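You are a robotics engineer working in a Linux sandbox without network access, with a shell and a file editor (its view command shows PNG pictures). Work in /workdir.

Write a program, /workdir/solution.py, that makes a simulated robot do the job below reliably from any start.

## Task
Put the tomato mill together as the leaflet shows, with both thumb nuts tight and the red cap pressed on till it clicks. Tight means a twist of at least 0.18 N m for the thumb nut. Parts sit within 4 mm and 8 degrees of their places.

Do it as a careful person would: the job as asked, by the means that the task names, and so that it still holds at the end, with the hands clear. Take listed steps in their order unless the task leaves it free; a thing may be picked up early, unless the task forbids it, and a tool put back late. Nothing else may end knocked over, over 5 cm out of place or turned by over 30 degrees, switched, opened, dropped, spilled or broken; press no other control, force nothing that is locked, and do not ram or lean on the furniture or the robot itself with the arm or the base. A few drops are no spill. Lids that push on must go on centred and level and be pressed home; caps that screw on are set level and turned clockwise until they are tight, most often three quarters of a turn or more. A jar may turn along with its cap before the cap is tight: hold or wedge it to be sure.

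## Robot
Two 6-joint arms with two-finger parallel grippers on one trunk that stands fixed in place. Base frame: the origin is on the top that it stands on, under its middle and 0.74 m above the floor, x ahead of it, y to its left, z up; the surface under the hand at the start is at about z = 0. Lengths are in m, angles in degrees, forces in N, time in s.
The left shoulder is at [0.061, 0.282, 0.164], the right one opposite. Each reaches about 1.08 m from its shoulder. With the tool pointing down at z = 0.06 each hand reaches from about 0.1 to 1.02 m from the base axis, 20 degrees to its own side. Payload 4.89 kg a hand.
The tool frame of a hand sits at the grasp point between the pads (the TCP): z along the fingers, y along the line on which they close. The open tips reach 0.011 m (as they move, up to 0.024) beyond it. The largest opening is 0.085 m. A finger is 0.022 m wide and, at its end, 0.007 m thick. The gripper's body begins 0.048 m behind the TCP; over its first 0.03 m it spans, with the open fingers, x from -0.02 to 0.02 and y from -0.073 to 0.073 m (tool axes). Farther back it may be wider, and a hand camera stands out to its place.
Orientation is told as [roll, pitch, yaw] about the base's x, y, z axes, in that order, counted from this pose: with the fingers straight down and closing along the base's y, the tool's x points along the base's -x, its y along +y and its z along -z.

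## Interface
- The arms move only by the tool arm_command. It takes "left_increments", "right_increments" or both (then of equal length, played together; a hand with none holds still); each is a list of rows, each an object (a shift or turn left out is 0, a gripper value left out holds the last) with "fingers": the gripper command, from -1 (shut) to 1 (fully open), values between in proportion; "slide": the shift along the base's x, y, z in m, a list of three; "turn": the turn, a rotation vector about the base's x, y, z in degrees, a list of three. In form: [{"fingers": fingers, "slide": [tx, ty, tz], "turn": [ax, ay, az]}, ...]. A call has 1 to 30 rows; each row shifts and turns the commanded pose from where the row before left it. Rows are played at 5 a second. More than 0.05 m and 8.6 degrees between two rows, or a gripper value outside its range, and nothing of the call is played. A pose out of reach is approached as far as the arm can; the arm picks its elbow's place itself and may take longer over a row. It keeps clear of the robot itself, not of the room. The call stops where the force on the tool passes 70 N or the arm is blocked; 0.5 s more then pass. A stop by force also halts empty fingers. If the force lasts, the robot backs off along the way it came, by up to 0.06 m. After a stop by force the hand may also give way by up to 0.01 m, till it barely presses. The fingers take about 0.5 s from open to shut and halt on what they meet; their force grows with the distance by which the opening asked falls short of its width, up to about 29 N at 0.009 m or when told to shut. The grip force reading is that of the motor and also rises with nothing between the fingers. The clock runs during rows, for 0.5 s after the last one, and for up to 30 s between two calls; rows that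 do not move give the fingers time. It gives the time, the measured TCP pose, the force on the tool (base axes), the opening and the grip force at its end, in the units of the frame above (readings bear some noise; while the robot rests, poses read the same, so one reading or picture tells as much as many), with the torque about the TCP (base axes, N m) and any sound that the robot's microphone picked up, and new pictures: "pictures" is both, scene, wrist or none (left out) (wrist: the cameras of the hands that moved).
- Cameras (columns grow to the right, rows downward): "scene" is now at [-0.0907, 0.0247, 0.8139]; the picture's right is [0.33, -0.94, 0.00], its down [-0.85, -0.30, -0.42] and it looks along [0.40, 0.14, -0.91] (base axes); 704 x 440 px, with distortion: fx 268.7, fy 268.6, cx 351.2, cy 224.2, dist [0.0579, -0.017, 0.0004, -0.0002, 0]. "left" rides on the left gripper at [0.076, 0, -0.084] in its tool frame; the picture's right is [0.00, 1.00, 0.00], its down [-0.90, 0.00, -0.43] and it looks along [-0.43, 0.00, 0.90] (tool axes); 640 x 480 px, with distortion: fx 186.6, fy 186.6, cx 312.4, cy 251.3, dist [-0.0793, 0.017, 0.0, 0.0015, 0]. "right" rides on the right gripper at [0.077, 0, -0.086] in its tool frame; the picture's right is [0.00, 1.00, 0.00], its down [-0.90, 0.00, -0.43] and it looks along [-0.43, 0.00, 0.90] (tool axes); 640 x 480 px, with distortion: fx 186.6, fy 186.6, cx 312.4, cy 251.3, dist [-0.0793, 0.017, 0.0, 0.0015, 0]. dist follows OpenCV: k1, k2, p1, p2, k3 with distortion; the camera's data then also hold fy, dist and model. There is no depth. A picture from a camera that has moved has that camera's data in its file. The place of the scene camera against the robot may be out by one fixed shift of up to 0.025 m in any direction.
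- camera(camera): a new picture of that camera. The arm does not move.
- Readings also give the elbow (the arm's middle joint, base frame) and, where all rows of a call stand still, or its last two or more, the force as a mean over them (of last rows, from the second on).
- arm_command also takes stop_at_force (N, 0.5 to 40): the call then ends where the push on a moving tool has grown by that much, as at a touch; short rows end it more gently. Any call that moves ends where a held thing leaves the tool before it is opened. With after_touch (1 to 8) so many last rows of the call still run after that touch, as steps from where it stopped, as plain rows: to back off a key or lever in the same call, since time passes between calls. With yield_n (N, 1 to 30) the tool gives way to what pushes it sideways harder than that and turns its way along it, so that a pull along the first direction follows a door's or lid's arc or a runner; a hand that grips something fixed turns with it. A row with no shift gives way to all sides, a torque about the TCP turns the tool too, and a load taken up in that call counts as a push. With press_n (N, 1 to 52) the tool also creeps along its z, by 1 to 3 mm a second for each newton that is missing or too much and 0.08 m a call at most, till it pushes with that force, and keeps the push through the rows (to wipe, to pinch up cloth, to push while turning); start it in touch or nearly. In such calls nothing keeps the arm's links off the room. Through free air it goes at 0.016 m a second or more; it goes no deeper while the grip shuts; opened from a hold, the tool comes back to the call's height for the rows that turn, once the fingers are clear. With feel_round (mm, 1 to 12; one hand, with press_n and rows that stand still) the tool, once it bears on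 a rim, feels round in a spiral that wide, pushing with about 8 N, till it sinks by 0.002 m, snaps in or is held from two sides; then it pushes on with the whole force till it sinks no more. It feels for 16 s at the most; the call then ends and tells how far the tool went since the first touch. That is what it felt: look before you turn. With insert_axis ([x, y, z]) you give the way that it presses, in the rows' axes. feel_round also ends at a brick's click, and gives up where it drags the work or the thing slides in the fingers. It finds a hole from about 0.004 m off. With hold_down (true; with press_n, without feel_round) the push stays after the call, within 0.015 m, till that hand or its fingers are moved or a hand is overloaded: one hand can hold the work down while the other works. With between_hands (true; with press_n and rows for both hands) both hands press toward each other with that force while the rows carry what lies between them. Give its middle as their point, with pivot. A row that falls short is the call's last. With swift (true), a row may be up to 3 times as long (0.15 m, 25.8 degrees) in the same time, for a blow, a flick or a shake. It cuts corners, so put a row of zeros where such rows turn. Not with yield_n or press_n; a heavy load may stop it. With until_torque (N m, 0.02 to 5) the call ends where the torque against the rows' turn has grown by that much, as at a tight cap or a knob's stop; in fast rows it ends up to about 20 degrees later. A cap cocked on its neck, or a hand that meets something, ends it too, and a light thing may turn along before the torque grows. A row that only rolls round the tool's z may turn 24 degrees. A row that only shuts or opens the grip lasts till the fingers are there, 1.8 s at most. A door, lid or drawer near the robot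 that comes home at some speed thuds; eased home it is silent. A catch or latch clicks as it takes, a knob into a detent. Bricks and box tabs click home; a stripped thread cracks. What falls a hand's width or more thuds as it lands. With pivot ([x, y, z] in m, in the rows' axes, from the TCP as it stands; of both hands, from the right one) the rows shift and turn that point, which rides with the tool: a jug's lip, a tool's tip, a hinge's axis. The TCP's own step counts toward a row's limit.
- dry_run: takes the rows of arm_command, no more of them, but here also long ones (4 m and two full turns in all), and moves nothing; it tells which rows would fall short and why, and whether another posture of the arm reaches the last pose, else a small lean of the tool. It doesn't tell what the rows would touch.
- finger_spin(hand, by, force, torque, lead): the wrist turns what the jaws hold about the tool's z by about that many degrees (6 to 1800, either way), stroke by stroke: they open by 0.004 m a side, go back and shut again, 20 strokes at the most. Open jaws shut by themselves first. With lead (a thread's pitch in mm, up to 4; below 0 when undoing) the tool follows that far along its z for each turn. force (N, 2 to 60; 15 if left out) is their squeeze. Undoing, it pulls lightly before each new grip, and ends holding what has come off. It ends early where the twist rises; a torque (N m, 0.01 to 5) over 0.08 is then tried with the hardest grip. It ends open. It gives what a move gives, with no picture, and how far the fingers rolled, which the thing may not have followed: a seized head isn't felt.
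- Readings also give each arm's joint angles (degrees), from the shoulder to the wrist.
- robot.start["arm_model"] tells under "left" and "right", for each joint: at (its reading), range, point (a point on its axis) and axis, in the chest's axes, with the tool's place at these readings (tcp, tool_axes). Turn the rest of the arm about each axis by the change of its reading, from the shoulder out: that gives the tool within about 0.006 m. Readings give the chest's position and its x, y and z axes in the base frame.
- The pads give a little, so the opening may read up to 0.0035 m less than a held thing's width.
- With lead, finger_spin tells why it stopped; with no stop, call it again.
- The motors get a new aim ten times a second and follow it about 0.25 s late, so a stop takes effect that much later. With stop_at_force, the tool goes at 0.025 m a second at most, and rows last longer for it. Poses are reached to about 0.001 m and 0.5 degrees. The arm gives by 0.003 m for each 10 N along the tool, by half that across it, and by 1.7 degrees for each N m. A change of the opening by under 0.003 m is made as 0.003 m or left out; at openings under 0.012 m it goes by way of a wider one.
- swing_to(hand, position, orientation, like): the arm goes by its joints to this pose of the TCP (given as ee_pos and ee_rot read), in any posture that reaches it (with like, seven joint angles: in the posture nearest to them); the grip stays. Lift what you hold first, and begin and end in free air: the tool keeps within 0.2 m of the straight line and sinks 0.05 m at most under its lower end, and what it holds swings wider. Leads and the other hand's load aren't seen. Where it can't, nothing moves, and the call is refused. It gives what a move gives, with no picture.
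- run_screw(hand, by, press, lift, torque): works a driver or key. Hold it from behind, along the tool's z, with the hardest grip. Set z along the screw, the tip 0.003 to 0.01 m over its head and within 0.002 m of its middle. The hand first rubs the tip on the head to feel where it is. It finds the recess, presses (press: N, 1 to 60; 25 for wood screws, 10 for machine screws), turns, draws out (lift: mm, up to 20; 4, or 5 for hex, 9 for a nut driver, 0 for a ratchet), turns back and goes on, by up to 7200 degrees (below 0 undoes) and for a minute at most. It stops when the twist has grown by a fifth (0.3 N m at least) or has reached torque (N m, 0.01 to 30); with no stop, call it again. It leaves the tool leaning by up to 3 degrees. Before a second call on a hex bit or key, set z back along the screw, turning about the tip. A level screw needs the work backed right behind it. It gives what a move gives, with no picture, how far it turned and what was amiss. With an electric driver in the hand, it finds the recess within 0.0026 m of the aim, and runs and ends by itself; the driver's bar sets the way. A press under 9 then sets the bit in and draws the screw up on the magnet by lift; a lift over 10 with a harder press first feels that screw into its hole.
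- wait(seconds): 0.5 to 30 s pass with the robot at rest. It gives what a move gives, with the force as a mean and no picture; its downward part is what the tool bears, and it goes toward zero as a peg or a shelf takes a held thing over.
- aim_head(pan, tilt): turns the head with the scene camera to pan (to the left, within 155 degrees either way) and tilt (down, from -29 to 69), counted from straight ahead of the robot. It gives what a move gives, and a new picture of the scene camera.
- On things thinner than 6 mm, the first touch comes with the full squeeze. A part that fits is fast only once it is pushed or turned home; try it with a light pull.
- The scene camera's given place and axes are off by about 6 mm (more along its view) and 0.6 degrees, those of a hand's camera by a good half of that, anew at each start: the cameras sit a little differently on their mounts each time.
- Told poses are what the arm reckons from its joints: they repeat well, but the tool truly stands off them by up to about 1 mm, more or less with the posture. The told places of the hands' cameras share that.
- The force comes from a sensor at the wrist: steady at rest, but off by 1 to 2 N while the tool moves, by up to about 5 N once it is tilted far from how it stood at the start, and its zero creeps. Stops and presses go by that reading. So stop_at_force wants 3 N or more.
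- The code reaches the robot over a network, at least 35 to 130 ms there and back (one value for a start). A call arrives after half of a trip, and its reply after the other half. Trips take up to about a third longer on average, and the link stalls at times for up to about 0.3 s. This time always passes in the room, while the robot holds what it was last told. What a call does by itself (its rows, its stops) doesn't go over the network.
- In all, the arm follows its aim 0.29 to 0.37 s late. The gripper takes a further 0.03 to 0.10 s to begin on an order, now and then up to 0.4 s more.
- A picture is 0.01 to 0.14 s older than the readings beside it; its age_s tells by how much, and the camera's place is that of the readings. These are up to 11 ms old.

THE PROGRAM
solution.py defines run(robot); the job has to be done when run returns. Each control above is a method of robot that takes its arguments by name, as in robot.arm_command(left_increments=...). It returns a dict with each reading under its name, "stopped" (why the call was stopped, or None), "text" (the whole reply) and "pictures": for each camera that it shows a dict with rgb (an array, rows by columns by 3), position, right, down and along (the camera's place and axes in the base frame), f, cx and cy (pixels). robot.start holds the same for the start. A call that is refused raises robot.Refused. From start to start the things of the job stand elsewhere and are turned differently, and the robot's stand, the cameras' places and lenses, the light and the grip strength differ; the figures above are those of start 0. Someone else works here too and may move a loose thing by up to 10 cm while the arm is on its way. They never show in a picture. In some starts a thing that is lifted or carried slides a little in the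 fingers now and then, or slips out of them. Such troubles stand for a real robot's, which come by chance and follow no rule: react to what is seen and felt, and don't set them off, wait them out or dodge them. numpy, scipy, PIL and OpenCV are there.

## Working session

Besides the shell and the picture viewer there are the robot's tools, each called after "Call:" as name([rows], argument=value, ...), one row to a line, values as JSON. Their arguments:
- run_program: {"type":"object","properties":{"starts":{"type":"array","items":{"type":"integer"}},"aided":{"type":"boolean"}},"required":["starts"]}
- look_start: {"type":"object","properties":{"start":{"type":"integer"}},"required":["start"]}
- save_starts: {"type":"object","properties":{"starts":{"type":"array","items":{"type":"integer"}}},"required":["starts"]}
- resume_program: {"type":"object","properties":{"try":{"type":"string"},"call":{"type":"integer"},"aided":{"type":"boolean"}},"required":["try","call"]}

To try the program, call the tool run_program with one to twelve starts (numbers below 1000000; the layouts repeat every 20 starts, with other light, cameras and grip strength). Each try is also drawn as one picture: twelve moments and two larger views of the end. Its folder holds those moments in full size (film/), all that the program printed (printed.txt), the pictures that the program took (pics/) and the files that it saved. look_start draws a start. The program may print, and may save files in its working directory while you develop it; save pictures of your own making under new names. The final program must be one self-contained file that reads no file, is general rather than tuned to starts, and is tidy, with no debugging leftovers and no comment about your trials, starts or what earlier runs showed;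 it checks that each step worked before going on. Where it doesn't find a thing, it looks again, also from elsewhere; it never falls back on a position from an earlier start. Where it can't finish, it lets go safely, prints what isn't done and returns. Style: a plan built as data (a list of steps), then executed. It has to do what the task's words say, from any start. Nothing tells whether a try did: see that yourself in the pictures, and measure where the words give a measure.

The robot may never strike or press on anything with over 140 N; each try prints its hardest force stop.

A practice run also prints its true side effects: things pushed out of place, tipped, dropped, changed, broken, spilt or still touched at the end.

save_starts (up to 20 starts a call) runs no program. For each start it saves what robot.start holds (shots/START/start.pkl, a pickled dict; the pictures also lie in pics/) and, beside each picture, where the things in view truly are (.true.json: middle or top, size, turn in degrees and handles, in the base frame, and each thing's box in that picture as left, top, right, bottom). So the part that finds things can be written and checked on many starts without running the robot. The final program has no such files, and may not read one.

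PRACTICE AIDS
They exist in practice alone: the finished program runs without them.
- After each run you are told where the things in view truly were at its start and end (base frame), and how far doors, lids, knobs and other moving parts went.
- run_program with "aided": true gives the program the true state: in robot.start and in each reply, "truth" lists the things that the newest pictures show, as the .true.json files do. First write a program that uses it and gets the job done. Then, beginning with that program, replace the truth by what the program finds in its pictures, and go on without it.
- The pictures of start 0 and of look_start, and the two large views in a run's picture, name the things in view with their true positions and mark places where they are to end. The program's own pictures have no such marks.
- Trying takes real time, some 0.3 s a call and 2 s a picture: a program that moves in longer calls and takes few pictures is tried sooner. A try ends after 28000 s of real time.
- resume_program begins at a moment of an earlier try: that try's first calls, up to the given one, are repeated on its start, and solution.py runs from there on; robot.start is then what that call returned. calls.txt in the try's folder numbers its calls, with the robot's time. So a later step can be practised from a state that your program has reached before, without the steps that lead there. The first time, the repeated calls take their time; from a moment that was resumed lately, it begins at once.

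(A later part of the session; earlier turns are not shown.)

View /workdir/v/a.png

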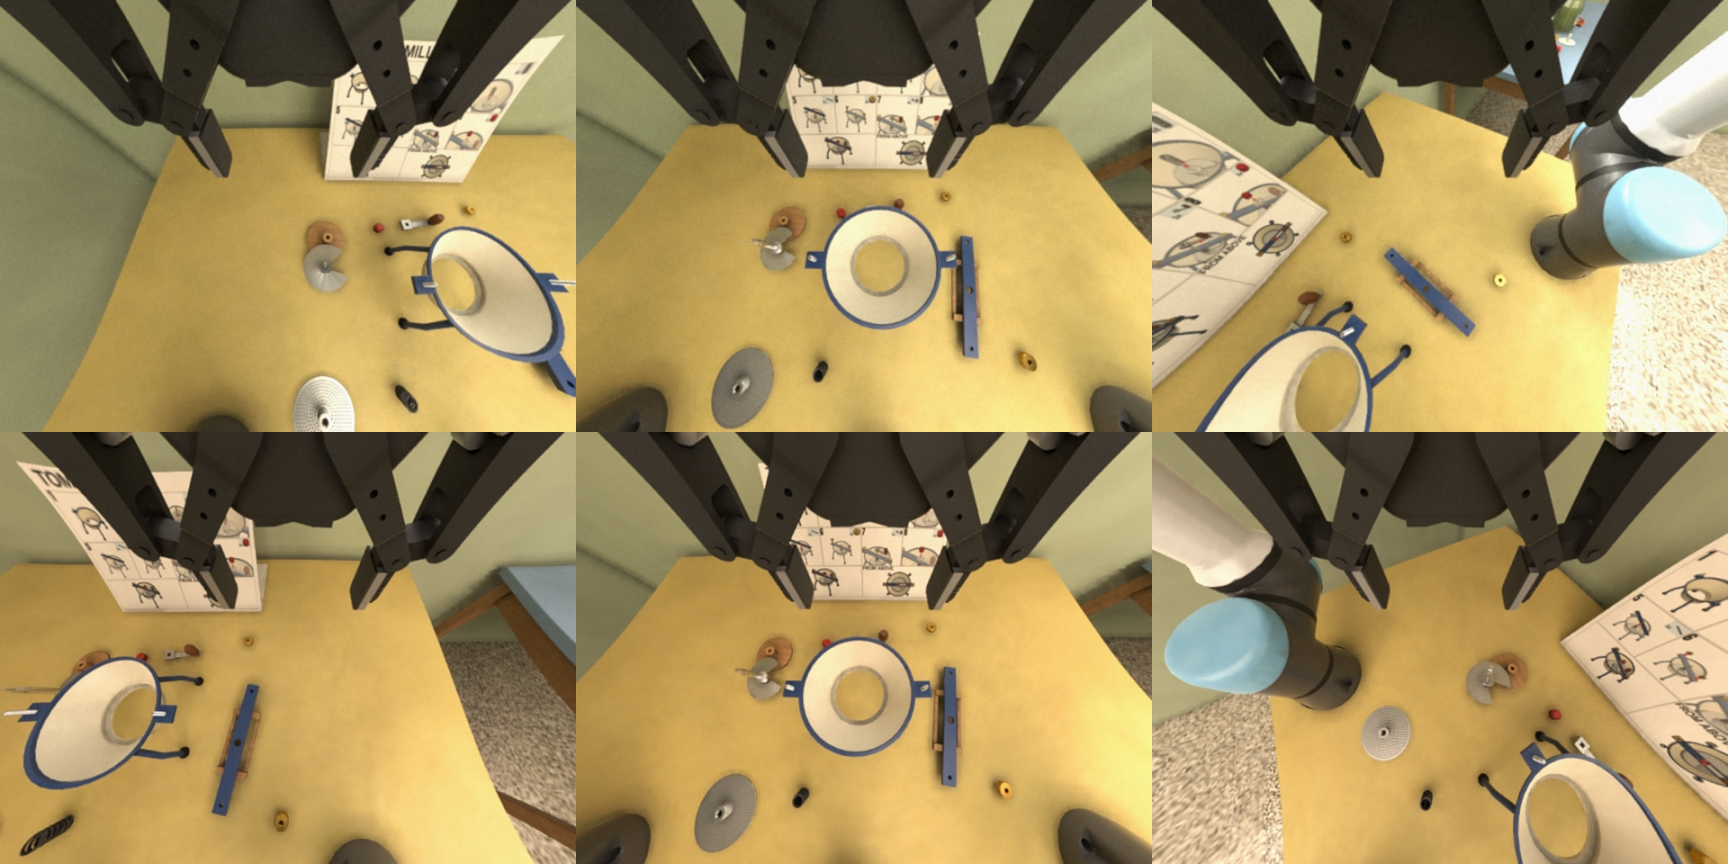

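```bash
cd /workdir && ls . src dev runs && cat src/a_head.py src/b_kin.py
```

```text
.:
dev
pics
runs
shots
solution.py
src
start0
v

dev:
__pycache__
base.py
chk.py
kin.py
m1.py
m2.py
m3.py
m4.py
meas.py
vz.py

runs:
002_start1
003_start12
004_start12
005_start12
006_start14
007_start17
008_start2
009_start33

src:
a_head.py
b_kin.py
c_shapes.py
e_arm.py
import heapq

import cv2
import numpy as np
from scipy.spatial import cKDTree
from scipy.spatial.transform import Rotation

UP = np.array([0.0, 0.0, 1.0])
FINGERS_DOWN = np.diag([-1.0, 1.0, -1.0])


class Trouble(Exception):
    """Something did not go as meant; the step may be tried again."""


def unit(v):
    return v / (np.linalg.norm(v, axis=-1, keepdims=True) + 1e-12)


def wrap(degrees):
    return (degrees + 180.0) % 360.0 - 180.0


def spin(axis, degrees):
    return Rotation.from_rotvec(np.asarray(axis, float) * degrees, degrees=True).as_matrix()


def pose(position=(0, 0, 0), axes=np.eye(3)):
    frame = np.eye(4)
    frame[:3, :3], frame[:3, 3] = axes, position
    return frame


def shifted(frame, by):
    return pose(frame[:3, 3] + by, frame[:3, :3])


def raised(frame, by):
    return shifted(frame, UP * by)


def carry(frame, points):
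    """Points given in a frame, in the frame's parent."""
    return np.asarray(points) @ frame[:3, :3].T + frame[:3, 3]


def inverse(frame):
    return np.linalg.inv(frame)


def turn_between(a, b):
    """Rotation vector in degrees, base axes, from frame a to frame b."""
    return Rotation.from_matrix(b[:3, :3] @ a[:3, :3].T).as_rotvec(degrees=True)


def yaw_of(frame):
    """The frame's turn about the vertical, once its tilt is taken out."""
    return np.degrees(np.arctan2(frame[1, 0] - frame[0, 1], frame[0, 0] + frame[1, 1]))


def tilt_of(frame):
    return np.degrees(np.arccos(np.clip(frame[2, 2], -1, 1)))


def tool_axes(yaw, lean=0.0):
    """Fingers down, the camera looking toward yaw; a lean tips the wrist back, to the camera's side."""
    return spin(UP, yaw) @ spin((0, 1, 0), -lean) @ FINGERS_DOWN


def straight(a, b, step=0.04, angle=8.0):
    """Poses along the straight way from a to b, one for each row."""
    slide, turn = b[:3, 3] - a[:3, 3], turn_between(a, b)
    rows = max(1, int(np.ceil(max(np.linalg.norm(slide) / step, np.linalg.norm(turn) / angle))))
    return [pose(a[:3, 3] + slide * t, spin(turn, t) @ a[:3, :3]) for t in np.arange(1, rows + 1) / rows]


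# ---------------------------------------------------------------- the robot's own shape

UPPER_ARM, FOREARM, WRIST_LINK, TOOL_LENGTH = 0.425, 0.392, 0.100, 0.242
SHOULDER_OFFSET, FOREARM_OFFSET, TOOL_OFFSET = 0.138, 0.007, 0.134
CAMERA_AT = np.array([0.076, 0.0, -0.084])
WIDEST = 0.085


def tip_reach(opening):
    """How far the finger tips reach beyond the TCP."""
    return np.interp(opening, [0.017, 0.025, 0.034, 0.055, 0.085], [0.0242, 0.0239, 0.0231, 0.020, 0.011])


def beads(a, b, radius, count):
    """A row of balls (x, y, z, radius) from a to b; a and b may be stacks of points."""
    a, b = np.asarray(a, float), np.asarray(b, float)
    centres = a[..., None, :] + (b - a)[..., None, :] * np.linspace(0, 1, count)[:, None]
    return np.concatenate([centres, np.full(centres.shape[:-1] + (1,), radius)], -1)


def hand_balls(opening):
    """The gripper and its camera as balls in the tool frame."""
    tip, half = tip_reach(opening), opening / 2
    balls = [beads((0, 0, -0.095), (0, 0, -0.16), 0.041, 4),
             beads((0, -0.012, -0.072), (0, 0.012, -0.072), 0.028, 2),
             beads((0.05, 0, -0.105), CAMERA_AT + (0.004, 0, -0.01), 0.027, 2)]
    for side in (-1, 1):
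        for x in (-0.0065, 0.0065):
            balls.append(beads((x, side * (half + 0.0035), tip - 0.005), (x, side * (half + 0.0035), tip - 0.035), 0.0052, 6))
        balls.append(beads((0, side * (half + 0.016), tip - 0.046), (0, side * (0.042 + half * 0.35), -0.07), 0.017, 4))
    return np.vstack(balls)


def gap(balls, others):
    """The least gap between each stack of balls and a set of other balls."""
    apart = np.linalg.norm(balls[..., :, None, :3] - others[..., None, :, :3], axis=-1)
    return (apart - balls[..., :, None, 3] - others[..., None, :, 3]).min(axis=(-1, -2))


class Linkage:
    """Where an arm's links lie for given tool poses, in the elbow-up posture that it starts in."""

    MAST = np.vstack([beads((0, 0, 0.03), (0, 0, 0.15), 0.058, 4), beads((0, 0, 0.2), (-0.09, 0, 0.85), 0.035, 14)])

    def __init__(self, side, start):
        self.sign = 1 if side == "left" else -1
        self.hub = np.add(start["chest position"], start["arm_model"][side]["point"][0])
        self.column = np.vstack([beads(self.hub * (1, 1, 0) + UP * 0.02, self.hub * (1, 1, 0) + UP * 0.05, 0.076, 2),
                                 beads(self.hub - UP * 0.07, self.hub + UP * 0.02, 0.061, 3)])

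    def bearing(self, point):
        """Direction of the arm's plane, in degrees, with the wrist over a point."""
        dx, dy = point[..., 0] - self.hub[0], point[..., 1] - self.hub[1]
        aside = np.arcsin(np.minimum(TOOL_OFFSET / np.hypot(dx, dy), 1))
        return np.degrees(np.arctan2(dy, dx) + self.sign * aside)

    def solve(self, tools):
        """For a stack of tool poses: within the joints' ranges, shoulder and upper arm balls, lower arm balls."""
        along = tools[:, :3, 2]
        wrist = tools[:, :3, 3] - along * TOOL_LENGTH
        bearing = np.radians(self.bearing(wrist))
        out = np.stack([np.cos(bearing), np.sin(bearing), 0 * bearing], 1)
        inward = np.cross(out, UP) * self.sign
        link = unit(np.cross(inward, along)) * self.sign
        knuckle = wrist - link * WRIST_LINK
        ahead, high = ((knuckle - self.hub) * out).sum(1), knuckle[:, 2] - self.hub[2]
        span = np.hypot(ahead, high)
        cosine = (UPPER_ARM ** 2 + span ** 2 - FOREARM ** 2) / (2 * UPPER_ARM * span)
        rise = np.arctan2(high, ahead) + np.arccos(np.clip(cosine, -1, 1))
        elbow = self.hub + UPPER_ARM * (out * np.cos(rise)[:, None] + UP * np.sin(rise)[:, None])
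        roll = np.degrees(np.arccos(np.clip(-(tools[:, :3, 0] * link).sum(1), -1, 1)))
        ok = ((span > 0.135) & (span < UPPER_ARM + FOREARM - 0.012) & (ahead > 0.03) & (roll < 168)
              & (np.abs(np.degrees(bearing)) < 168))
        near = knuckle - inward * (TOOL_OFFSET - FOREARM_OFFSET)
        upper = np.concatenate([beads(self.hub + inward * 0.04, self.hub + inward * 0.155, 0.061, 4),
                                beads(self.hub + inward * SHOULDER_OFFSET, elbow + inward * SHOULDER_OFFSET, 0.052, 12),
                                beads(elbow + inward * 0.02, elbow + inward * 0.15, 0.058, 4)], 1)
        lower = np.concatenate([beads(elbow + inward * FOREARM_OFFSET, near, 0.04, 11),
                                beads(near - inward * 0.02, knuckle, 0.042, 5),
                                beads(knuckle - link * 0.02, wrist, 0.042, 4),
                                beads(wrist - along * 0.025, wrist + along * 0.07, 0.042, 4)], 1)
        return ok, upper, lower
```

```bash
cd /workdir && cat src/c_shapes.py src/e_arm.py
```

```text
# ---------------------------------------------------------------- the things' shapes
# Sizes are written in mm and kept in m. A solid tells its signed distance and its edges (points and tangents).

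MM = 0.001


def segment(a, b, spacing):
    a, b = np.asarray(a, float), np.asarray(b, float)
    count = max(2, int(np.linalg.norm(b - a) / spacing))
    points = a + (b - a) * ((np.arange(count) + 0.5) / count)[:, None]
    return np.hstack([points, np.tile(unit(b - a), (count, 1))])


def ring(centre, radius, z, spacing):
    count = max(10, int(2 * np.pi * radius / spacing))
    angle = (np.arange(count) + 0.5) * 2 * np.pi / count
    cos, sin = np.cos(angle), np.sin(angle)
    return np.stack([centre[0] + radius * cos, centre[1] + radius * sin, z + 0 * cos, -sin, cos, 0 * cos], 1)


def overhang(*excess):
    """Signed distance from how far a point lies beyond each pair of faces."""
    excess = np.stack(excess)
    return np.sqrt((np.maximum(excess, 0) ** 2).sum(0)) + np.minimum(excess.max(0), 0)


class Round:
    """A cylinder or cone, perhaps bored. shows: t, b (top, bottom), T, B (the same of the bore), s (sides)."""

    def __init__(self, colour, z, radius, bore=0, at=(0, 0), shows="tbTs"):
        self.colour, self.shows = colour, shows
        self.z, self.at = np.multiply(z, MM), np.multiply(at, MM)
        self.radius, self.bore = np.broadcast_to(radius, 2) * MM, np.broadcast_to(bore, 2) * MM

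    def distance(self, p):
        r, z = np.hypot(p[..., 0] - self.at[0], p[..., 1] - self.at[1]), p[..., 2]
        radial = r - np.interp(z, self.z, self.radius)
        if self.bore.any():
            radial = np.maximum(radial, np.interp(z, self.z, self.bore) - r)
        slope = (self.radius[1] - self.radius[0]) / (self.z[1] - self.z[0])
        return overhang(radial / np.hypot(1, slope), np.maximum(self.z[0] - z, z - self.z[1]))

    def edges(self, eye, spacing):
        rims = {"b": (self.radius[0], 0), "t": (self.radius[1], 1), "B": (self.bore[0], 0), "T": (self.bore[1], 1)}
        found = [ring(self.at, r, self.z[end], spacing) for key, (r, end) in rims.items() if key in self.shows and r]
        dx, dy = eye[:2] - self.at
        level = self.radius[0] + (self.radius[1] - self.radius[0]) * (eye[2] - self.z[0]) / (self.z[1] - self.z[0])
        if "s" in self.shows and abs(level) < np.hypot(dx, dy):
            for angle in np.arctan2(dy, dx) + np.array([-1, 1]) * np.arccos(level / np.hypot(dx, dy)):
                out = np.array([np.cos(angle), np.sin(angle)])
                found.append(segment(*[(*(self.at + out * r), z) for r, z in zip(self.radius, self.z)], spacing))
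        return found

    def points(self, spacing):
        levels = np.linspace(*self.z, int(np.ptp(self.z) / spacing) + 2)
        found = []
        for z in levels:
            inner, outer = np.interp(z, self.z, self.bore), np.interp(z, self.z, self.radius)
            count = int((outer - inner) / spacing) + 1
            found += [ring(self.at, inner + (outer - inner) * (k + 0.5) / count, z, spacing) for k in range(count)]
        return np.vstack(found)[:, :3]


class Block:
    """A box, with round holes (x, radius) or a square one marked on its faces, perhaps leant back about x."""

    def __init__(self, colour, x, y, z, holes=(), square=0, lean=0, shows=True):
        self.colour, self.holes, self.square, self.shows = colour, holes, square * MM, shows
        self.low, self.high = np.transpose([x, y, z]) * MM
        self.axes = spin((1, 0, 0), -lean)

    def distance(self, p):
        p = p @ self.axes
        return overhang(*np.moveaxis(np.maximum(self.low - p, p - self.high), -1, 0))

    def edges(self, eye, spacing):
        if not self.shows:
            return []
        corners = [np.where([i & 1, i & 2, i & 4], self.high, self.low) for i in range(8)]
        found = [segment(corners[i], corners[i | bit], spacing) for i in range(8) for bit in (1, 2, 4) if not i & bit]
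        face = self.high[2] if eye[2] > self.high[2] else self.low[2]
        found += [ring((x * MM, 0), radius * MM, face, spacing / 2) for x, radius in self.holes]
        if self.square:
            a = self.square
            found += [segment((a * u, a * v, face), (-a * v, a * u, face), spacing) for u in (-1, 1) for v in (-1, 1)]
        return [np.hstack([e[:, :3] @ self.axes.T, e[:, 3:] @ self.axes.T]) for e in found]

    def points(self, spacing):
        counts = ((self.high - self.low) / spacing).astype(int) + 1
        grid = np.stack(np.meshgrid(*[(np.arange(n) + 0.5) / n for n in counts]), -1).reshape(-1, 3)
        return (self.low + grid * (self.high - self.low)) @ self.axes.T


class Blade:
    """The paddle's blade: five sixths of a turn of a screw."""

    colour, SWEEP, INNER, OUTER = "steel", np.radians(300), 0.014, 0.049

    def height(self, angle):
        return 0.0223 - 0.0188 * angle / self.SWEEP

    def at(self, radius, angle):
        return np.stack([radius * np.cos(angle), radius * np.sin(angle), self.height(angle) + 0 * radius], -1)

    def distance(self, p):
        r, angle = np.hypot(p[..., 0], p[..., 1]), np.arctan2(p[..., 1], p[..., 0]) % (2 * np.pi)
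        past = np.minimum(angle - self.SWEEP, 2 * np.pi - angle) * r
        return overhang(r - self.OUTER, np.abs(p[..., 2] - self.height(angle) + 0.0004) - 0.0008,
                        np.where(angle > self.SWEEP, past, -1))

    def edges(self, eye, spacing):
        angle = np.linspace(0.04, self.SWEEP - 0.04, int(self.SWEEP * self.OUTER / spacing))
        rim = self.at(self.OUTER, angle)
        return [np.hstack([rim, unit(self.at(self.OUTER, angle + 0.01) - rim)])] + [
            segment(self.at(self.INNER + 0.002, end), self.at(self.OUTER, end), spacing / 1.5) for end in (0.0, self.SWEEP)]

    def points(self, spacing):
        return np.vstack([self.at(r, np.linspace(0.1, self.SWEEP - 0.1, int(self.SWEEP * r / spacing) + 2))
                          for r in np.arange(self.OUTER - 0.003, self.INNER, -spacing)])


class Shape:
    """A kind of thing: its solids, and how far apart its edges are sampled."""

    def __init__(self, solids, spacing):
        self.solids, self.spacing = solids, spacing * MM
        clouds = [solid.points(self.spacing * 2) for solid in solids]
        self.cloud = np.vstack(clouds)
        self.colours = np.concatenate([[solid.colour] * len(cloud) for solid, cloud in zip(solids, clouds)])
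        self.middle = (self.cloud.min(0) + self.cloud.max(0)) / 2
        self.extent = np.linalg.norm(self.cloud - self.middle, axis=1).max() + self.spacing * 2

    def distance(self, points):
        return np.min([solid.distance(points) for solid in self.solids], axis=0)

    def edges(self, eye):
        return np.vstack([edge for solid in self.solids for edge in solid.edges(eye, self.spacing)])


STUD_X, STUD_TOP, RIM_TOP, LEDGE = 0.102, 0.154, 0.130, 0.070

SHAPES = {
    "bowl": Shape([Round("blue", (126.3, 130.1), 90.85, 84.9, shows="tB"),
                   Round("cream", (77.6, 126.3), (56.5, 87.5), (54, 84.9), shows="B"),
                   Round("cream", (66.7, 70), 56.5, 45.7, shows="B"),
                   Round("cream", (70, 77.6), 56.5, 54, shows="")]
                  + [Block("blue", sorted((s * 88, s * 115.8)), (-12.75, 12.75), (122, 129.7)) for s in (-1, 1)]
                  + [Round("steel", (130, 154), 3, at=(s * 102, 0), shows="s") for s in (-1, 1)]
                  + [Round("blue", z, r, at=(s * at, t * at), shows="") for s in (-1, 1) for t in (-1, 1)
                     for z, r, at in (((0, 72), 8, 71), ((72, 108), 10, 64))], 4),
    "sieve": Shape([Round("steel", (0, 2.6), 52.8, shows="tb"), Round("steel", (2.6, 18.5), 11, 4.5, shows="tTs")], 3),
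    "paddle": Shape([Blade(), Round("steel", (0, 14), 3.7, shows=""), Round("steel", (14, 23.2), 14.2, shows="t"),
                     Round("steel", (23.2, 68.6), 6.35, shows="ts"),
                     Block("steel", (-4.25, 4.25), (-4.25, 4.25), (68.6, 80)),
                     Round("steel", (80, 90), 2.6, shows="ts")], 3),
    "spring": Shape([Round("black", (1.5, 31.5), 10.2, 7.2, shows="tbs")], 2),
    "bridge": Shape([Block("blue", (-115.9, 115.9), (-12.95, 12.95), (0, 8), holes=((-102, 3.6), (0, 7.05), (102, 3.6)))], 4),
    "nut": Shape([Round("brass", (5, 16), 11.9, 3.7), Round("brass", (0, 5), 7, 3.7, shows="")], 2),
    "crank": Shape([Block("steel", (-12, 12), (-12, 12), (0, 10.3), square=4.4),
                    Block("steel", (12, 76), (-6.75, 6.75), (0, 5)),
                    Round("wood", (5, 28), (9, 12.3), at=(68, 0), shows="s"),
                    Round("wood", (28, 46), (12.3, 8), at=(68, 0), shows="ts")], 2.5),
    "cap": Shape([Round("red", (0, 13.7), 10.8), Round("red", (13.7, 18), (10.8, 7.8), shows="ts")], 2),
    "paddle holder": Shape([Round("wood", (0, 6), 45, shows="tb"), Round("wood", (6, 28), 10, 4.5, shows="tTs")], 3),
    "bridge holder": Shape([Block("wood", (s * 55 - 6, s * 55 + 6), (-30, 30), (0, 12)) for s in (-1, 1)]
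                           + [Block("wood", (-49, 49), (s * 26 - 4, s * 26 + 4), (0, 5)) for s in (-1, 1)], 4),
    "leaflet": Shape([Block("paper", (-210, 210), (0, 3), (0, 323), lean=35),
                      Block("none", (-190, 190), (130, 190), (0, 170), shows=False)], 10),
}


class Thing:
    """A shape at a pose."""

    def __init__(self, kind, frame):
        self.kind, self.shape, self.frame = kind, SHAPES[kind], frame

    @property
    def middle(self):
        return carry(self.frame, self.shape.middle)

    def distance(self, points, within=0.06):
        """Signed distance of points in the base frame; beyond `within` only a lower bound."""
        apart = np.linalg.norm(points - self.middle, axis=-1) - self.shape.extent
        near = apart < within
        apart[near] = self.shape.distance(carry(inverse(self.frame), points[near]))
        return apart


# ---------------------------------------------------------------- moving an arm

SELF_MARGIN = 0.031
CEILING = 0.38


class Arm:
    """One arm: its readings, the pose it was last told, and the moves it can make."""

    def __init__(self, cell, side):
        self.cell, self.side = cell, side
        self.linkage = Linkage(side, cell.reply)
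        self.aim = self.tool
        self.mount = np.eye(4)
        self.load = None
        self.parked = False

    def read(self, name):
        return self.cell.reply[f"{self.side}_{name}"]

    @property
    def tool(self):
        turn = Rotation.from_euler("xyz", self.read("ee_rot"), degrees=True).as_matrix()
        return pose(self.read("ee_pos"), turn @ FINGERS_DOWN)

    @property
    def other(self):
        return self.cell.arms["right" if self.side == "left" else "left"]

    def balls(self, tools, opening, load=None):
        """The hand, and what it holds, as balls for a stack of tool poses."""
        own = hand_balls(opening)
        if load:
            cloud = load.shape.cloud[::max(1, len(load.shape.cloud) // 90)]
            own = np.vstack([own, np.c_[carry(load.frame, cloud), np.full(len(cloud), 0.003)]])
        centres = np.einsum("nij,kj->nki", tools[:, :3, :3], own[:, :3]) + tools[:, None, :3, 3]
        return np.concatenate([centres, np.broadcast_to(own[:, 3:], centres.shape[:2] + (1,))], -1)

    def body(self, tool=None):
        """The whole arm as balls."""
        tools = (self.tool if tool is None else tool)[None]
        _, upper, lower = self.linkage.solve(tools)
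        return np.vstack([self.linkage.column, upper[0], lower[0], self.balls(tools, WIDEST)[0, :8]])

    def room(self, tools, opening, things, load=None, other=None):
        """The least gap to the things and to the robot at each tool pose; negative where the arm cannot go."""
        tools = np.asarray(tools)
        ok, upper, lower = self.linkage.solve(tools)
        least = np.full(len(tools), -1.0)
        tools, upper, lower = tools[ok], upper[ok], lower[ok]
        if not ok.any():
            return least
        hand = self.balls(tools, opening, load)
        moving, bulk = np.concatenate([hand, lower], 1), np.concatenate([hand[:, :8], lower], 1)
        other = self.other.body() if other is None else other
        gaps = [gap(bulk, other) - SELF_MARGIN, gap(upper, other) - SELF_MARGIN,
                gap(bulk[:, np.r_[:8, -8:0]], upper[:, :12]) - SELF_MARGIN,
                gap(hand[:, :8], lower[:, :11]) - SELF_MARGIN,
                gap(bulk, self.linkage.column) - SELF_MARGIN,
                gap(np.concatenate([moving, upper], 1), Linkage.MAST),
                gap(hand, np.vstack([other[:21], self.linkage.column])) - 0.008,
                (bulk[..., 2] - bulk[..., 3]).min(1)]
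        gaps += [(thing.distance(moving[..., :3], 0.08) - moving[..., 3]).min(1) for thing in things]
        least[ok] = np.min(gaps, axis=0)
        return least

    def arc(self, a, b):
        """Poses from a to b round the arm's base, the wrist turning the way that its joint allows."""
        hub, ends = self.linkage.hub, []
        for tool in (a, b):
            dx, dy = tool[:2, 3] - hub[:2]
            upright = pose(axes=tool[:3, :3] @ FINGERS_DOWN)
            bearing, yaw = self.linkage.bearing(tool[:3, 3] - tool[:3, 2] * TOOL_LENGTH), yaw_of(upright)
            lean = Rotation.from_matrix(spin(UP, -yaw) @ upright[:3, :3]).as_rotvec(degrees=True)
            ends.append([np.degrees(np.arctan2(dy, dx)), np.hypot(dx, dy), tool[2, 3], bearing + wrap(yaw - bearing), *lean])
        first, change = np.array(ends[0]), np.subtract(ends[1], ends[0])
        length = np.hypot(np.radians(change[0]) * max(ends[0][1], ends[1][1]), change[1])
        rows = max(1, int(np.ceil(max(length / 0.034, np.linalg.norm(change[3:]) / 7.5))))
        poses = []
        for t in np.arange(rows + 1) / rows:
            around, far, z, yaw, *lean = first + change * t
            position = hub * (1, 1, 0) + spin(UP, around)[:, 0] * far + UP * z
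            poses.append(pose(position, spin(UP, yaw) @ spin(lean, 1) @ FINGERS_DOWN))
        return np.array(poses)

    def route(self, a, b, opening, things, load=None, other=None):
        """The cheapest heights along the arc from a to b: its poses and cost, or None where there is no way."""
        track = self.arc(a, b)
        levels = np.arange(min(a[2, 3], b[2, 3]), max(CEILING, a[2, 3], b[2, 3]) + 0.012, 0.024)
        first, last = np.abs(levels - a[2, 3]).argmin(), np.abs(levels - b[2, 3]).argmin()
        grid = np.repeat(track[:, None], len(levels), 1)
        grid[:, :, 2, 3] = levels
        grid[0, first], grid[-1, last] = a, b
        room = np.array([self.room(column, opening, things, load, other) for column in grid])
        room[0, first] = max(room[0, first], 0.003)
        toll = np.where(room > 0.002, 1 + 3 * levels + 30 * np.maximum(1 - room / 0.03, 0) ** 2, np.inf)
        costs, queue, before = {}, [(0.0, (0, first), None)], {}
        while queue:
            cost, node, parent = heapq.heappop(queue)
            if node in costs:
                continue
            costs[node], before[node] = cost, parent
            for step, climb in ((0, 1), (0, -1), (1, 0), (1, 1), (1, -1)):
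                i, j = node[0] + step, node[1] + climb
                if i < len(track) and 0 <= j < len(levels):
                    price = max(toll[i, j], toll[node[0], j], toll[i, node[1]] if step else 0)
                    if np.isfinite(price):
                        heapq.heappush(queue, (cost + price, (i, j), node))
        node = (len(track) - 1, last)
        if node not in costs:
            return None
        cost, poses = costs[node], []
        while before[node]:
            poses.append(grid[node])
            node = before[node]
        return poses[::-1], cost

    def way(self, a, b, opening, things, load=None, other=None):
        """A clear way from a to b, straight along the arc or else by way of a place in the open."""
        direct = self.route(a, b, opening, things, load, other)
        if direct:
            return direct[0]
        for x, y in ((0.36, 0.1), (0.45, 0.35), (0.3, -0.15)):
            via = pose((x, self.linkage.sign * y, 0.3), tool_axes(-self.linkage.sign * 30))
            legs = [self.route(p, q, opening, things, load, other) for p, q in ((a, via), (via, b))]
            if all(legs):
                return legs[0][0] + legs[1][0]
        return None

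    def play(self, poses, opening=None, **options):
        """Send the tool through the poses; True unless it was stopped or fell short."""
        poses = [p for a, b in zip([self.aim] + list(poses), poses) for p in straight(a, b, 0.048, 8.4)]
        for first in range(0, len(poses), 30):
            batch = poses[first:first + 30]
            rows = [{"slide": (b[:3, 3] - a[:3, 3]).tolist(), "turn": turn_between(a, b).tolist()}
                    for a, b in zip([self.aim] + batch, batch)]
            if opening is not None:
                rows[0]["fingers"] = float(np.clip(2 * opening / WIDEST - 1, -1, 1))
            reply = self.cell.call("arm_command", **{f"{self.side}_increments": rows}, **options)
            self.aim = batch[-1]
            if reply["stopped"] or "out of reach" in reply["text"]:
                self.aim = self.tool
                return False
        return True

    def fingers(self, opening):
        self.play([self.aim], opening)

    def rest_pose(self, bearing=150, far=0.56):
        turn = self.linkage.sign * bearing
        return pose(self.linkage.hub * (1, 1, 0) + spin(UP, turn)[:, 0] * far + UP * 0.36, tool_axes(turn))

    def park(self):
        """Swing the arm back, close in to its base, where it is out of the other's way."""
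        if not self.parked:
            self.go(self.rest_pose(10, 0.36), alone=False)
            self.swing([self.rest_pose(115, 0.34), self.rest_pose()])
            self.parked = True

    def swing(self, stations):
        poses = [p for a, b in zip([self.aim] + stations, stations) for p in self.arc(a, b)[1:]]
        if not self.play(poses):
            raise Trouble(f"the {self.side} arm could not swing round")

    def go(self, goal, alone=True):
        """Travel to a pose by a clear way, the other arm parked first."""
        if alone:
            self.other.park()
        if self.parked:
            self.swing([self.rest_pose(115, 0.34), self.rest_pose(10, 0.36)])
            self.parked = False
        poses = self.way(self.aim, goal, self.read("opening"), self.cell.obstacles(), self.load)
        if poses is None:
            raise Trouble(f"the {self.side} arm has no clear way")
        if not self.play(poses + [goal]):
            raise Trouble(f"the {self.side} arm was stopped on its way")
```

```bash
cd /workdir && sed -n '/^class Cell/,$p' solution.py; cat dev/vz.py; cat dev/meas.py
```

```text
class Cell:
    def __init__(s,robot):
        s.robot=robot;s.reply=robot.start;s.things=[];s.arms={h:Arm(s,h) for h in('left','right')};s.n=0;s.truth=robot.start.get('truth')
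    def obstacles(s): return s.things
    def call(s,name,**k):
        r=getattr(s.robot,name)(**k)
        if 'left_ee_pos' in r: s.reply=r
        if r['stopped'] or 'out of reach' in r['text']: print(r['text'])
        return r
    def snap(s,h,tag):
        r=s.robot.camera(camera=h)
        pickle.dump(dict(pic=r['pictures'][h],cam=h,read={k:v for k,v in s.reply.items() if k not in('pictures','truth')},truth=r.get('truth'),keys=list(r)),open('s%03d_%s.pkl'%(s.n,tag),'wb'));s.n+=1
def run(robot):
    c=Cell(robot);t0=time.time()
    T={t['name']:t for t in robot.start['truth']}
    B=np.array(T['mill bowl']['centre'] if 'mill bowl' in T else [0.29,0.15,0])*(1,1,0)
    c.things=[Thing('bowl',pose(B,spin(UP,-90)))]
    if 'leaflet' in T:
        l=T['leaflet'];R=spin(UP,l['yaw']);c.things.append(Thing('leaflet',pose(np.array(l['centre'])*(1,1,0)-R[:,1]*0.0965,R)))
    for a in c.arms.values():
        if a.aim[2,3]<0.34: a.play([pose((*a.aim[:2,3],0.34),a.aim[:3,:3])])
    for h in('left','right'):
        a=c.arms[h];s=a.linkage.sign
        for x,y,yaw in((0.42,0.3,0),(0.38,0.02,0),(0.3,-0.28,-60)):
            a.go(pose((x,s*y,0.31),tool_axes(s*yaw)));c.snap(h,'survey')
        if 'mill bowl' not in T: continue
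        for yaw,z in((-130,0.2),(-40,0.26),(50,0.2)):
            R=tool_axes(s*yaw);a.go(pose(B+UP*z-R[:,0]*0.03,R));c.snap(h,'calib')
    c.snap('scene','scene')
    print('real',time.time()-t0,'cpu',time.process_time())
import numpy as np, cv2, pickle, glob, json
def load(f): return pickle.load(open(f,'rb'))
def KD(p): return np.array([[p['f'],0,p['cx']],[0,p.get('fy',p['f']),p['cy']],[0,0,1.]]),np.array(p['dist'],float)
def Rc(p): return np.array([p['right'],p['down'],p['along']],float)
def proj(p,P):
    P=np.asarray(P,float); c=(P-np.array(p['position']))@Rc(p).T
    z=np.maximum(c[...,2],1e-4)
    x=c[...,0]/z;y=c[...,1]/z;r2=x*x+y*y
    k1,k2,p1,p2,k3=p['dist']; k=1+k1*r2+k2*r2*r2+k3*r2**3
    xd=x*k+2*p1*x*y+p2*(r2+2*x*x); yd=y*k+p1*(r2+2*y*y)+2*p2*x*y
    return np.stack([xd*p['f']+p['cx'],yd*p.get('fy',p['f'])+p['cy']],-1)
def rays(p,uv):
    K,D=KD(p); n=cv2.undistortPointsIter(np.asarray(uv,float).reshape(-1,1,2),K,D,None,None,(3,50,1e-9)).reshape(-1,2)
    d=np.c_[n,np.ones(len(n))]@Rc(p); return d/np.linalg.norm(d,axis=1)[:,None]
def onz(p,uv,z):
    d=rays(p,uv);o=np.array(p['position']); return o+d*((z-o[2])/d[:,2:3])
def plane(p,o,eu,ev,W,H,res):
    u,v=np.meshgrid((np.arange(W)-W/2+.5)*res,(np.arange(H)-H/2+.5)*res)
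    P=np.array(o)+u[...,None]*np.array(eu)+v[...,None]*np.array(ev)
    uv=proj(p,P).astype(np.float32)
    return cv2.remap(p['rgb'][...,::-1],uv[...,0],uv[...,1],cv2.INTER_CUBIC)
def tile(ims,n):
    h=max(i.shape[0] for i in ims);w=max(i.shape[1] for i in ims)
    ims=[cv2.copyMakeBorder(i,0,h-i.shape[0],0,w-i.shape[1],0) for i in ims]
    ims+= [ims[0]*0]*(-len(ims)%n)
    return np.vstack([np.hstack(ims[r:r+n]) for r in range(0,len(ims),n)])
def gain(im,q=99.5):
    return np.clip(im*(250/np.percentile(im,q)),0,255).astype(np.uint8)
from vz import *
from scipy.optimize import least_squares
from scipy.spatial.transform import Rotation as Rot
from scipy.ndimage import map_coordinates, gaussian_filter1d
def corrected(p,d):
    q=dict(p);R=Rc(p);R2=Rot.from_rotvec(d[3:6]).as_matrix()@R
    q['position']=np.array(p['position'])+np.array(d[:3])@R;q['right'],q['down'],q['along']=R2
    return q
def circle(r,z,n=60,a0=0,a1=360,c=(0,0)):
    a=np.radians(a0+(a1-a0)*(np.arange(n)+.5)/n)
    return np.c_[c[0]+r*np.cos(a),c[1]+r*np.sin(a),np.full(n,z)],np.c_[-np.sin(a),np.cos(a),0*a]
def line(a,b,n=8):
    a=np.array(a,float);b=np.array(b,float);t=((np.arange(n)+1)/(n+1))[:,None]
    return a+(b-a)*t,np.tile((b-a)/np.linalg.norm(b-a),(n,1))
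def sil(eye,r,z0,z1,n=6,c=(0,0),r1=None):
    r1=r if r1 is None else r1
    v=eye[:2]-np.array(c);D=np.linalg.norm(v);a=np.arctan2(v[1],v[0]);re=r+(r1-r)*(eye[2]-z0)/(z1-z0);b=np.arccos(np.clip(re/D,-1,1))
    o=[]
    for s in(1,-1):
        u=np.array([np.cos(a+s*b),np.sin(a+s*b)]);o.append(line([*(c+u*r),z0],[*(c+u*r1),z1],n))
    return np.vstack([o[0][0],o[1][0]]),np.vstack([o[0][1],o[1][1]])
def gmask(p):
    g=cv2.GaussianBlur(p['rgb'].astype(np.float32),(0,0),1.2);m=(g.max(2)<0.42*np.percentile(g.max(2),75))&(g[...,2]<g[...,0]*1.25+4)
    m[:250]=0
    n,l=cv2.connectedComponents(m.astype(np.uint8));k=np.isin(l,[i for i in np.unique(l[-3:]) if i])
    k=cv2.morphologyEx(k.astype(np.uint8),cv2.MORPH_CLOSE,np.ones((9,9)))
    return cv2.dilate(k,np.ones((15,15)))>0
def search(p,P,T,rad):
    uv=proj(p,P);t=proj(p,P+T*1e-4)-uv;t/=np.linalg.norm(t,axis=1)[:,None]+1e-12;n=np.c_[-t[:,1],t[:,0]]
    s=np.arange(-rad-2,rad+2.01,.25)
    pr=0
    for o in(-1,0,1):
        q=uv[:,None]+n[:,None]*s[None,:,None]+t[:,None]*o
        pr=pr+np.stack([map_coordinates(p['rgb'][...,c].astype(float),[q[...,1],q[...,0]],order=1,mode='nearest') for c in range(3)],-1)/3
    g=np.linalg.norm(gaussian_filter1d(pr,2.5,axis=1,order=1),axis=2)*4
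    pk=(g[:,1:-1]>=g[:,:-2])&(g[:,1:-1]>g[:,2:])
    sc=g[:,1:-1]*pk*np.exp(-.5*(s[1:-1]/rad*1.3)**2)*(abs(s[1:-1])<=rad)
    i=sc.argmax(1)+1;k=np.arange(len(i));a,b,c=g[k,i-1],g[k,i],g[k,i+1]
    off=s[i]+.25*.5*(a-c)/np.minimum(a-2*b+c,-1e-9)
    H,W=p['rgb'].shape[:2];ok=(sc.max(1)>3)&(uv[:,0]>5)&(uv[:,0]<W-5)&(uv[:,1]>5)&(uv[:,1]<H-5)
    if 'mask' not in p: p['mask']=gmask(p)
    ok&=~p['mask'][np.clip(uv[:,1],0,H-1).astype(int),np.clip(uv[:,0],0,W-1).astype(int)]
    return uv+n*off[:,None],n,ok
def frame(v):
    return Rot.from_rotvec([v.get('tx',0),v.get('ty',0),0],degrees=True).as_matrix()@Rot.from_euler('z',v.get('yaw',0),degrees=True).as_matrix(),np.array([v['x'],v['y'],v.get('z',0)])/1000
def cam(p,v): return corrected(p,[v.get(k,0)*s for k,s in zip(('cx','cy','cz','rx','ry','rz'),[.001]*3+[np.pi/180]*3)])
def curves(model,v,p,i):
    R,t=frame(v);eye=(np.array(p['position'])-t)@R*1000
    cs=model(v,eye,i)
    P=np.vstack([c[0] for c in cs]);T=np.vstack([c[1] for c in cs]);vis=np.concatenate([c[2] if len(c)>2 else np.ones(len(c[0]),bool) for c in cs])
    return P/1000@R.T+t,T@R.T,vis,np.concatenate([np.full(len(c[0]),j) for j,c in enumerate(cs)])
def fit(pics,model,v,free,rads=(6,4,2.5,2,2),quiet=False):
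    v=dict(v)
    for k in free: v.setdefault(k,0)
    for p in pics: p.setdefault('mask',gmask(p))
    for rad in rads:
        obs=[]
        for i,p in enumerate(pics):
            q=cam(p,v);P,T,vis,_=curves(model,v,q,i);e,n,ok=search(q,P,T,rad);obs.append((e,n,ok&vis))
        def res(x):
            w={**v,**dict(zip(free,x))};o=[]
            for i,(p,(e,n,ok)) in enumerate(zip(pics,obs)):
                q=cam(p,w);P=curves(model,w,q,i)[0];o.append(((proj(q,P)-e)*n).sum(1)[ok])
            return np.concatenate(o)
        r=least_squares(res,[v[k] for k in free],loss='cauchy',f_scale=max(.35,rad/5),max_nfev=15);v.update(zip(free,r.x))
    try: sd=np.sqrt(np.diag(np.linalg.inv(r.jac.T@r.jac)))*np.median(abs(r.fun))*1.48
    except: sd=r.x*0
    if not quiet: print(' '.join('%s=%.2f(%.2f)'%(k,v[k],s) for k,s in zip(free,sd)),'| n',len(r.fun),'med %.2f'%np.median(abs(r.fun)))
    return v
def draw(p,model,v,i=0,size=600,margin=12):
    q=cam(p,v);P,T,vis,_=curves(model,v,q,i);uv=proj(q,P)
    lo=uv[vis].min(0)-margin;hi=uv[vis].max(0)+margin;c=(lo+hi)/2;k=size/max(hi-lo)
    M=np.array([[-k,0,size/2+k*c[0]],[0,-k,size/2+k*c[1]]])
    im=cv2.warpAffine(gain(p['rgb'][...,::-1]),M,(size,size),flags=cv2.INTER_CUBIC)
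    for u in (uv[vis]@M[:,:2].T+M[:,2]): cv2.circle(im,(int(u[0]*16),int(u[1]*16)),20,(0,255,0),-1,cv2.LINE_AA,4)
    return im
def facing(c,eye,nr,nz,ctr=(0,0)):
    P=c[0];rad=P[:,:2]-ctr;rad=rad/np.linalg.norm(rad,axis=1)[:,None];d=eye-P;d/=np.linalg.norm(d,axis=1)[:,None]
    return (d[:,:2]*rad).sum(1)*nr+d[:,2]*nz
def pics(run,ids): return [load(glob.glob('/workdir/runs/%s*/s%03d_*.pkl'%(run,i))[0])['pic'] for i in ids]
```

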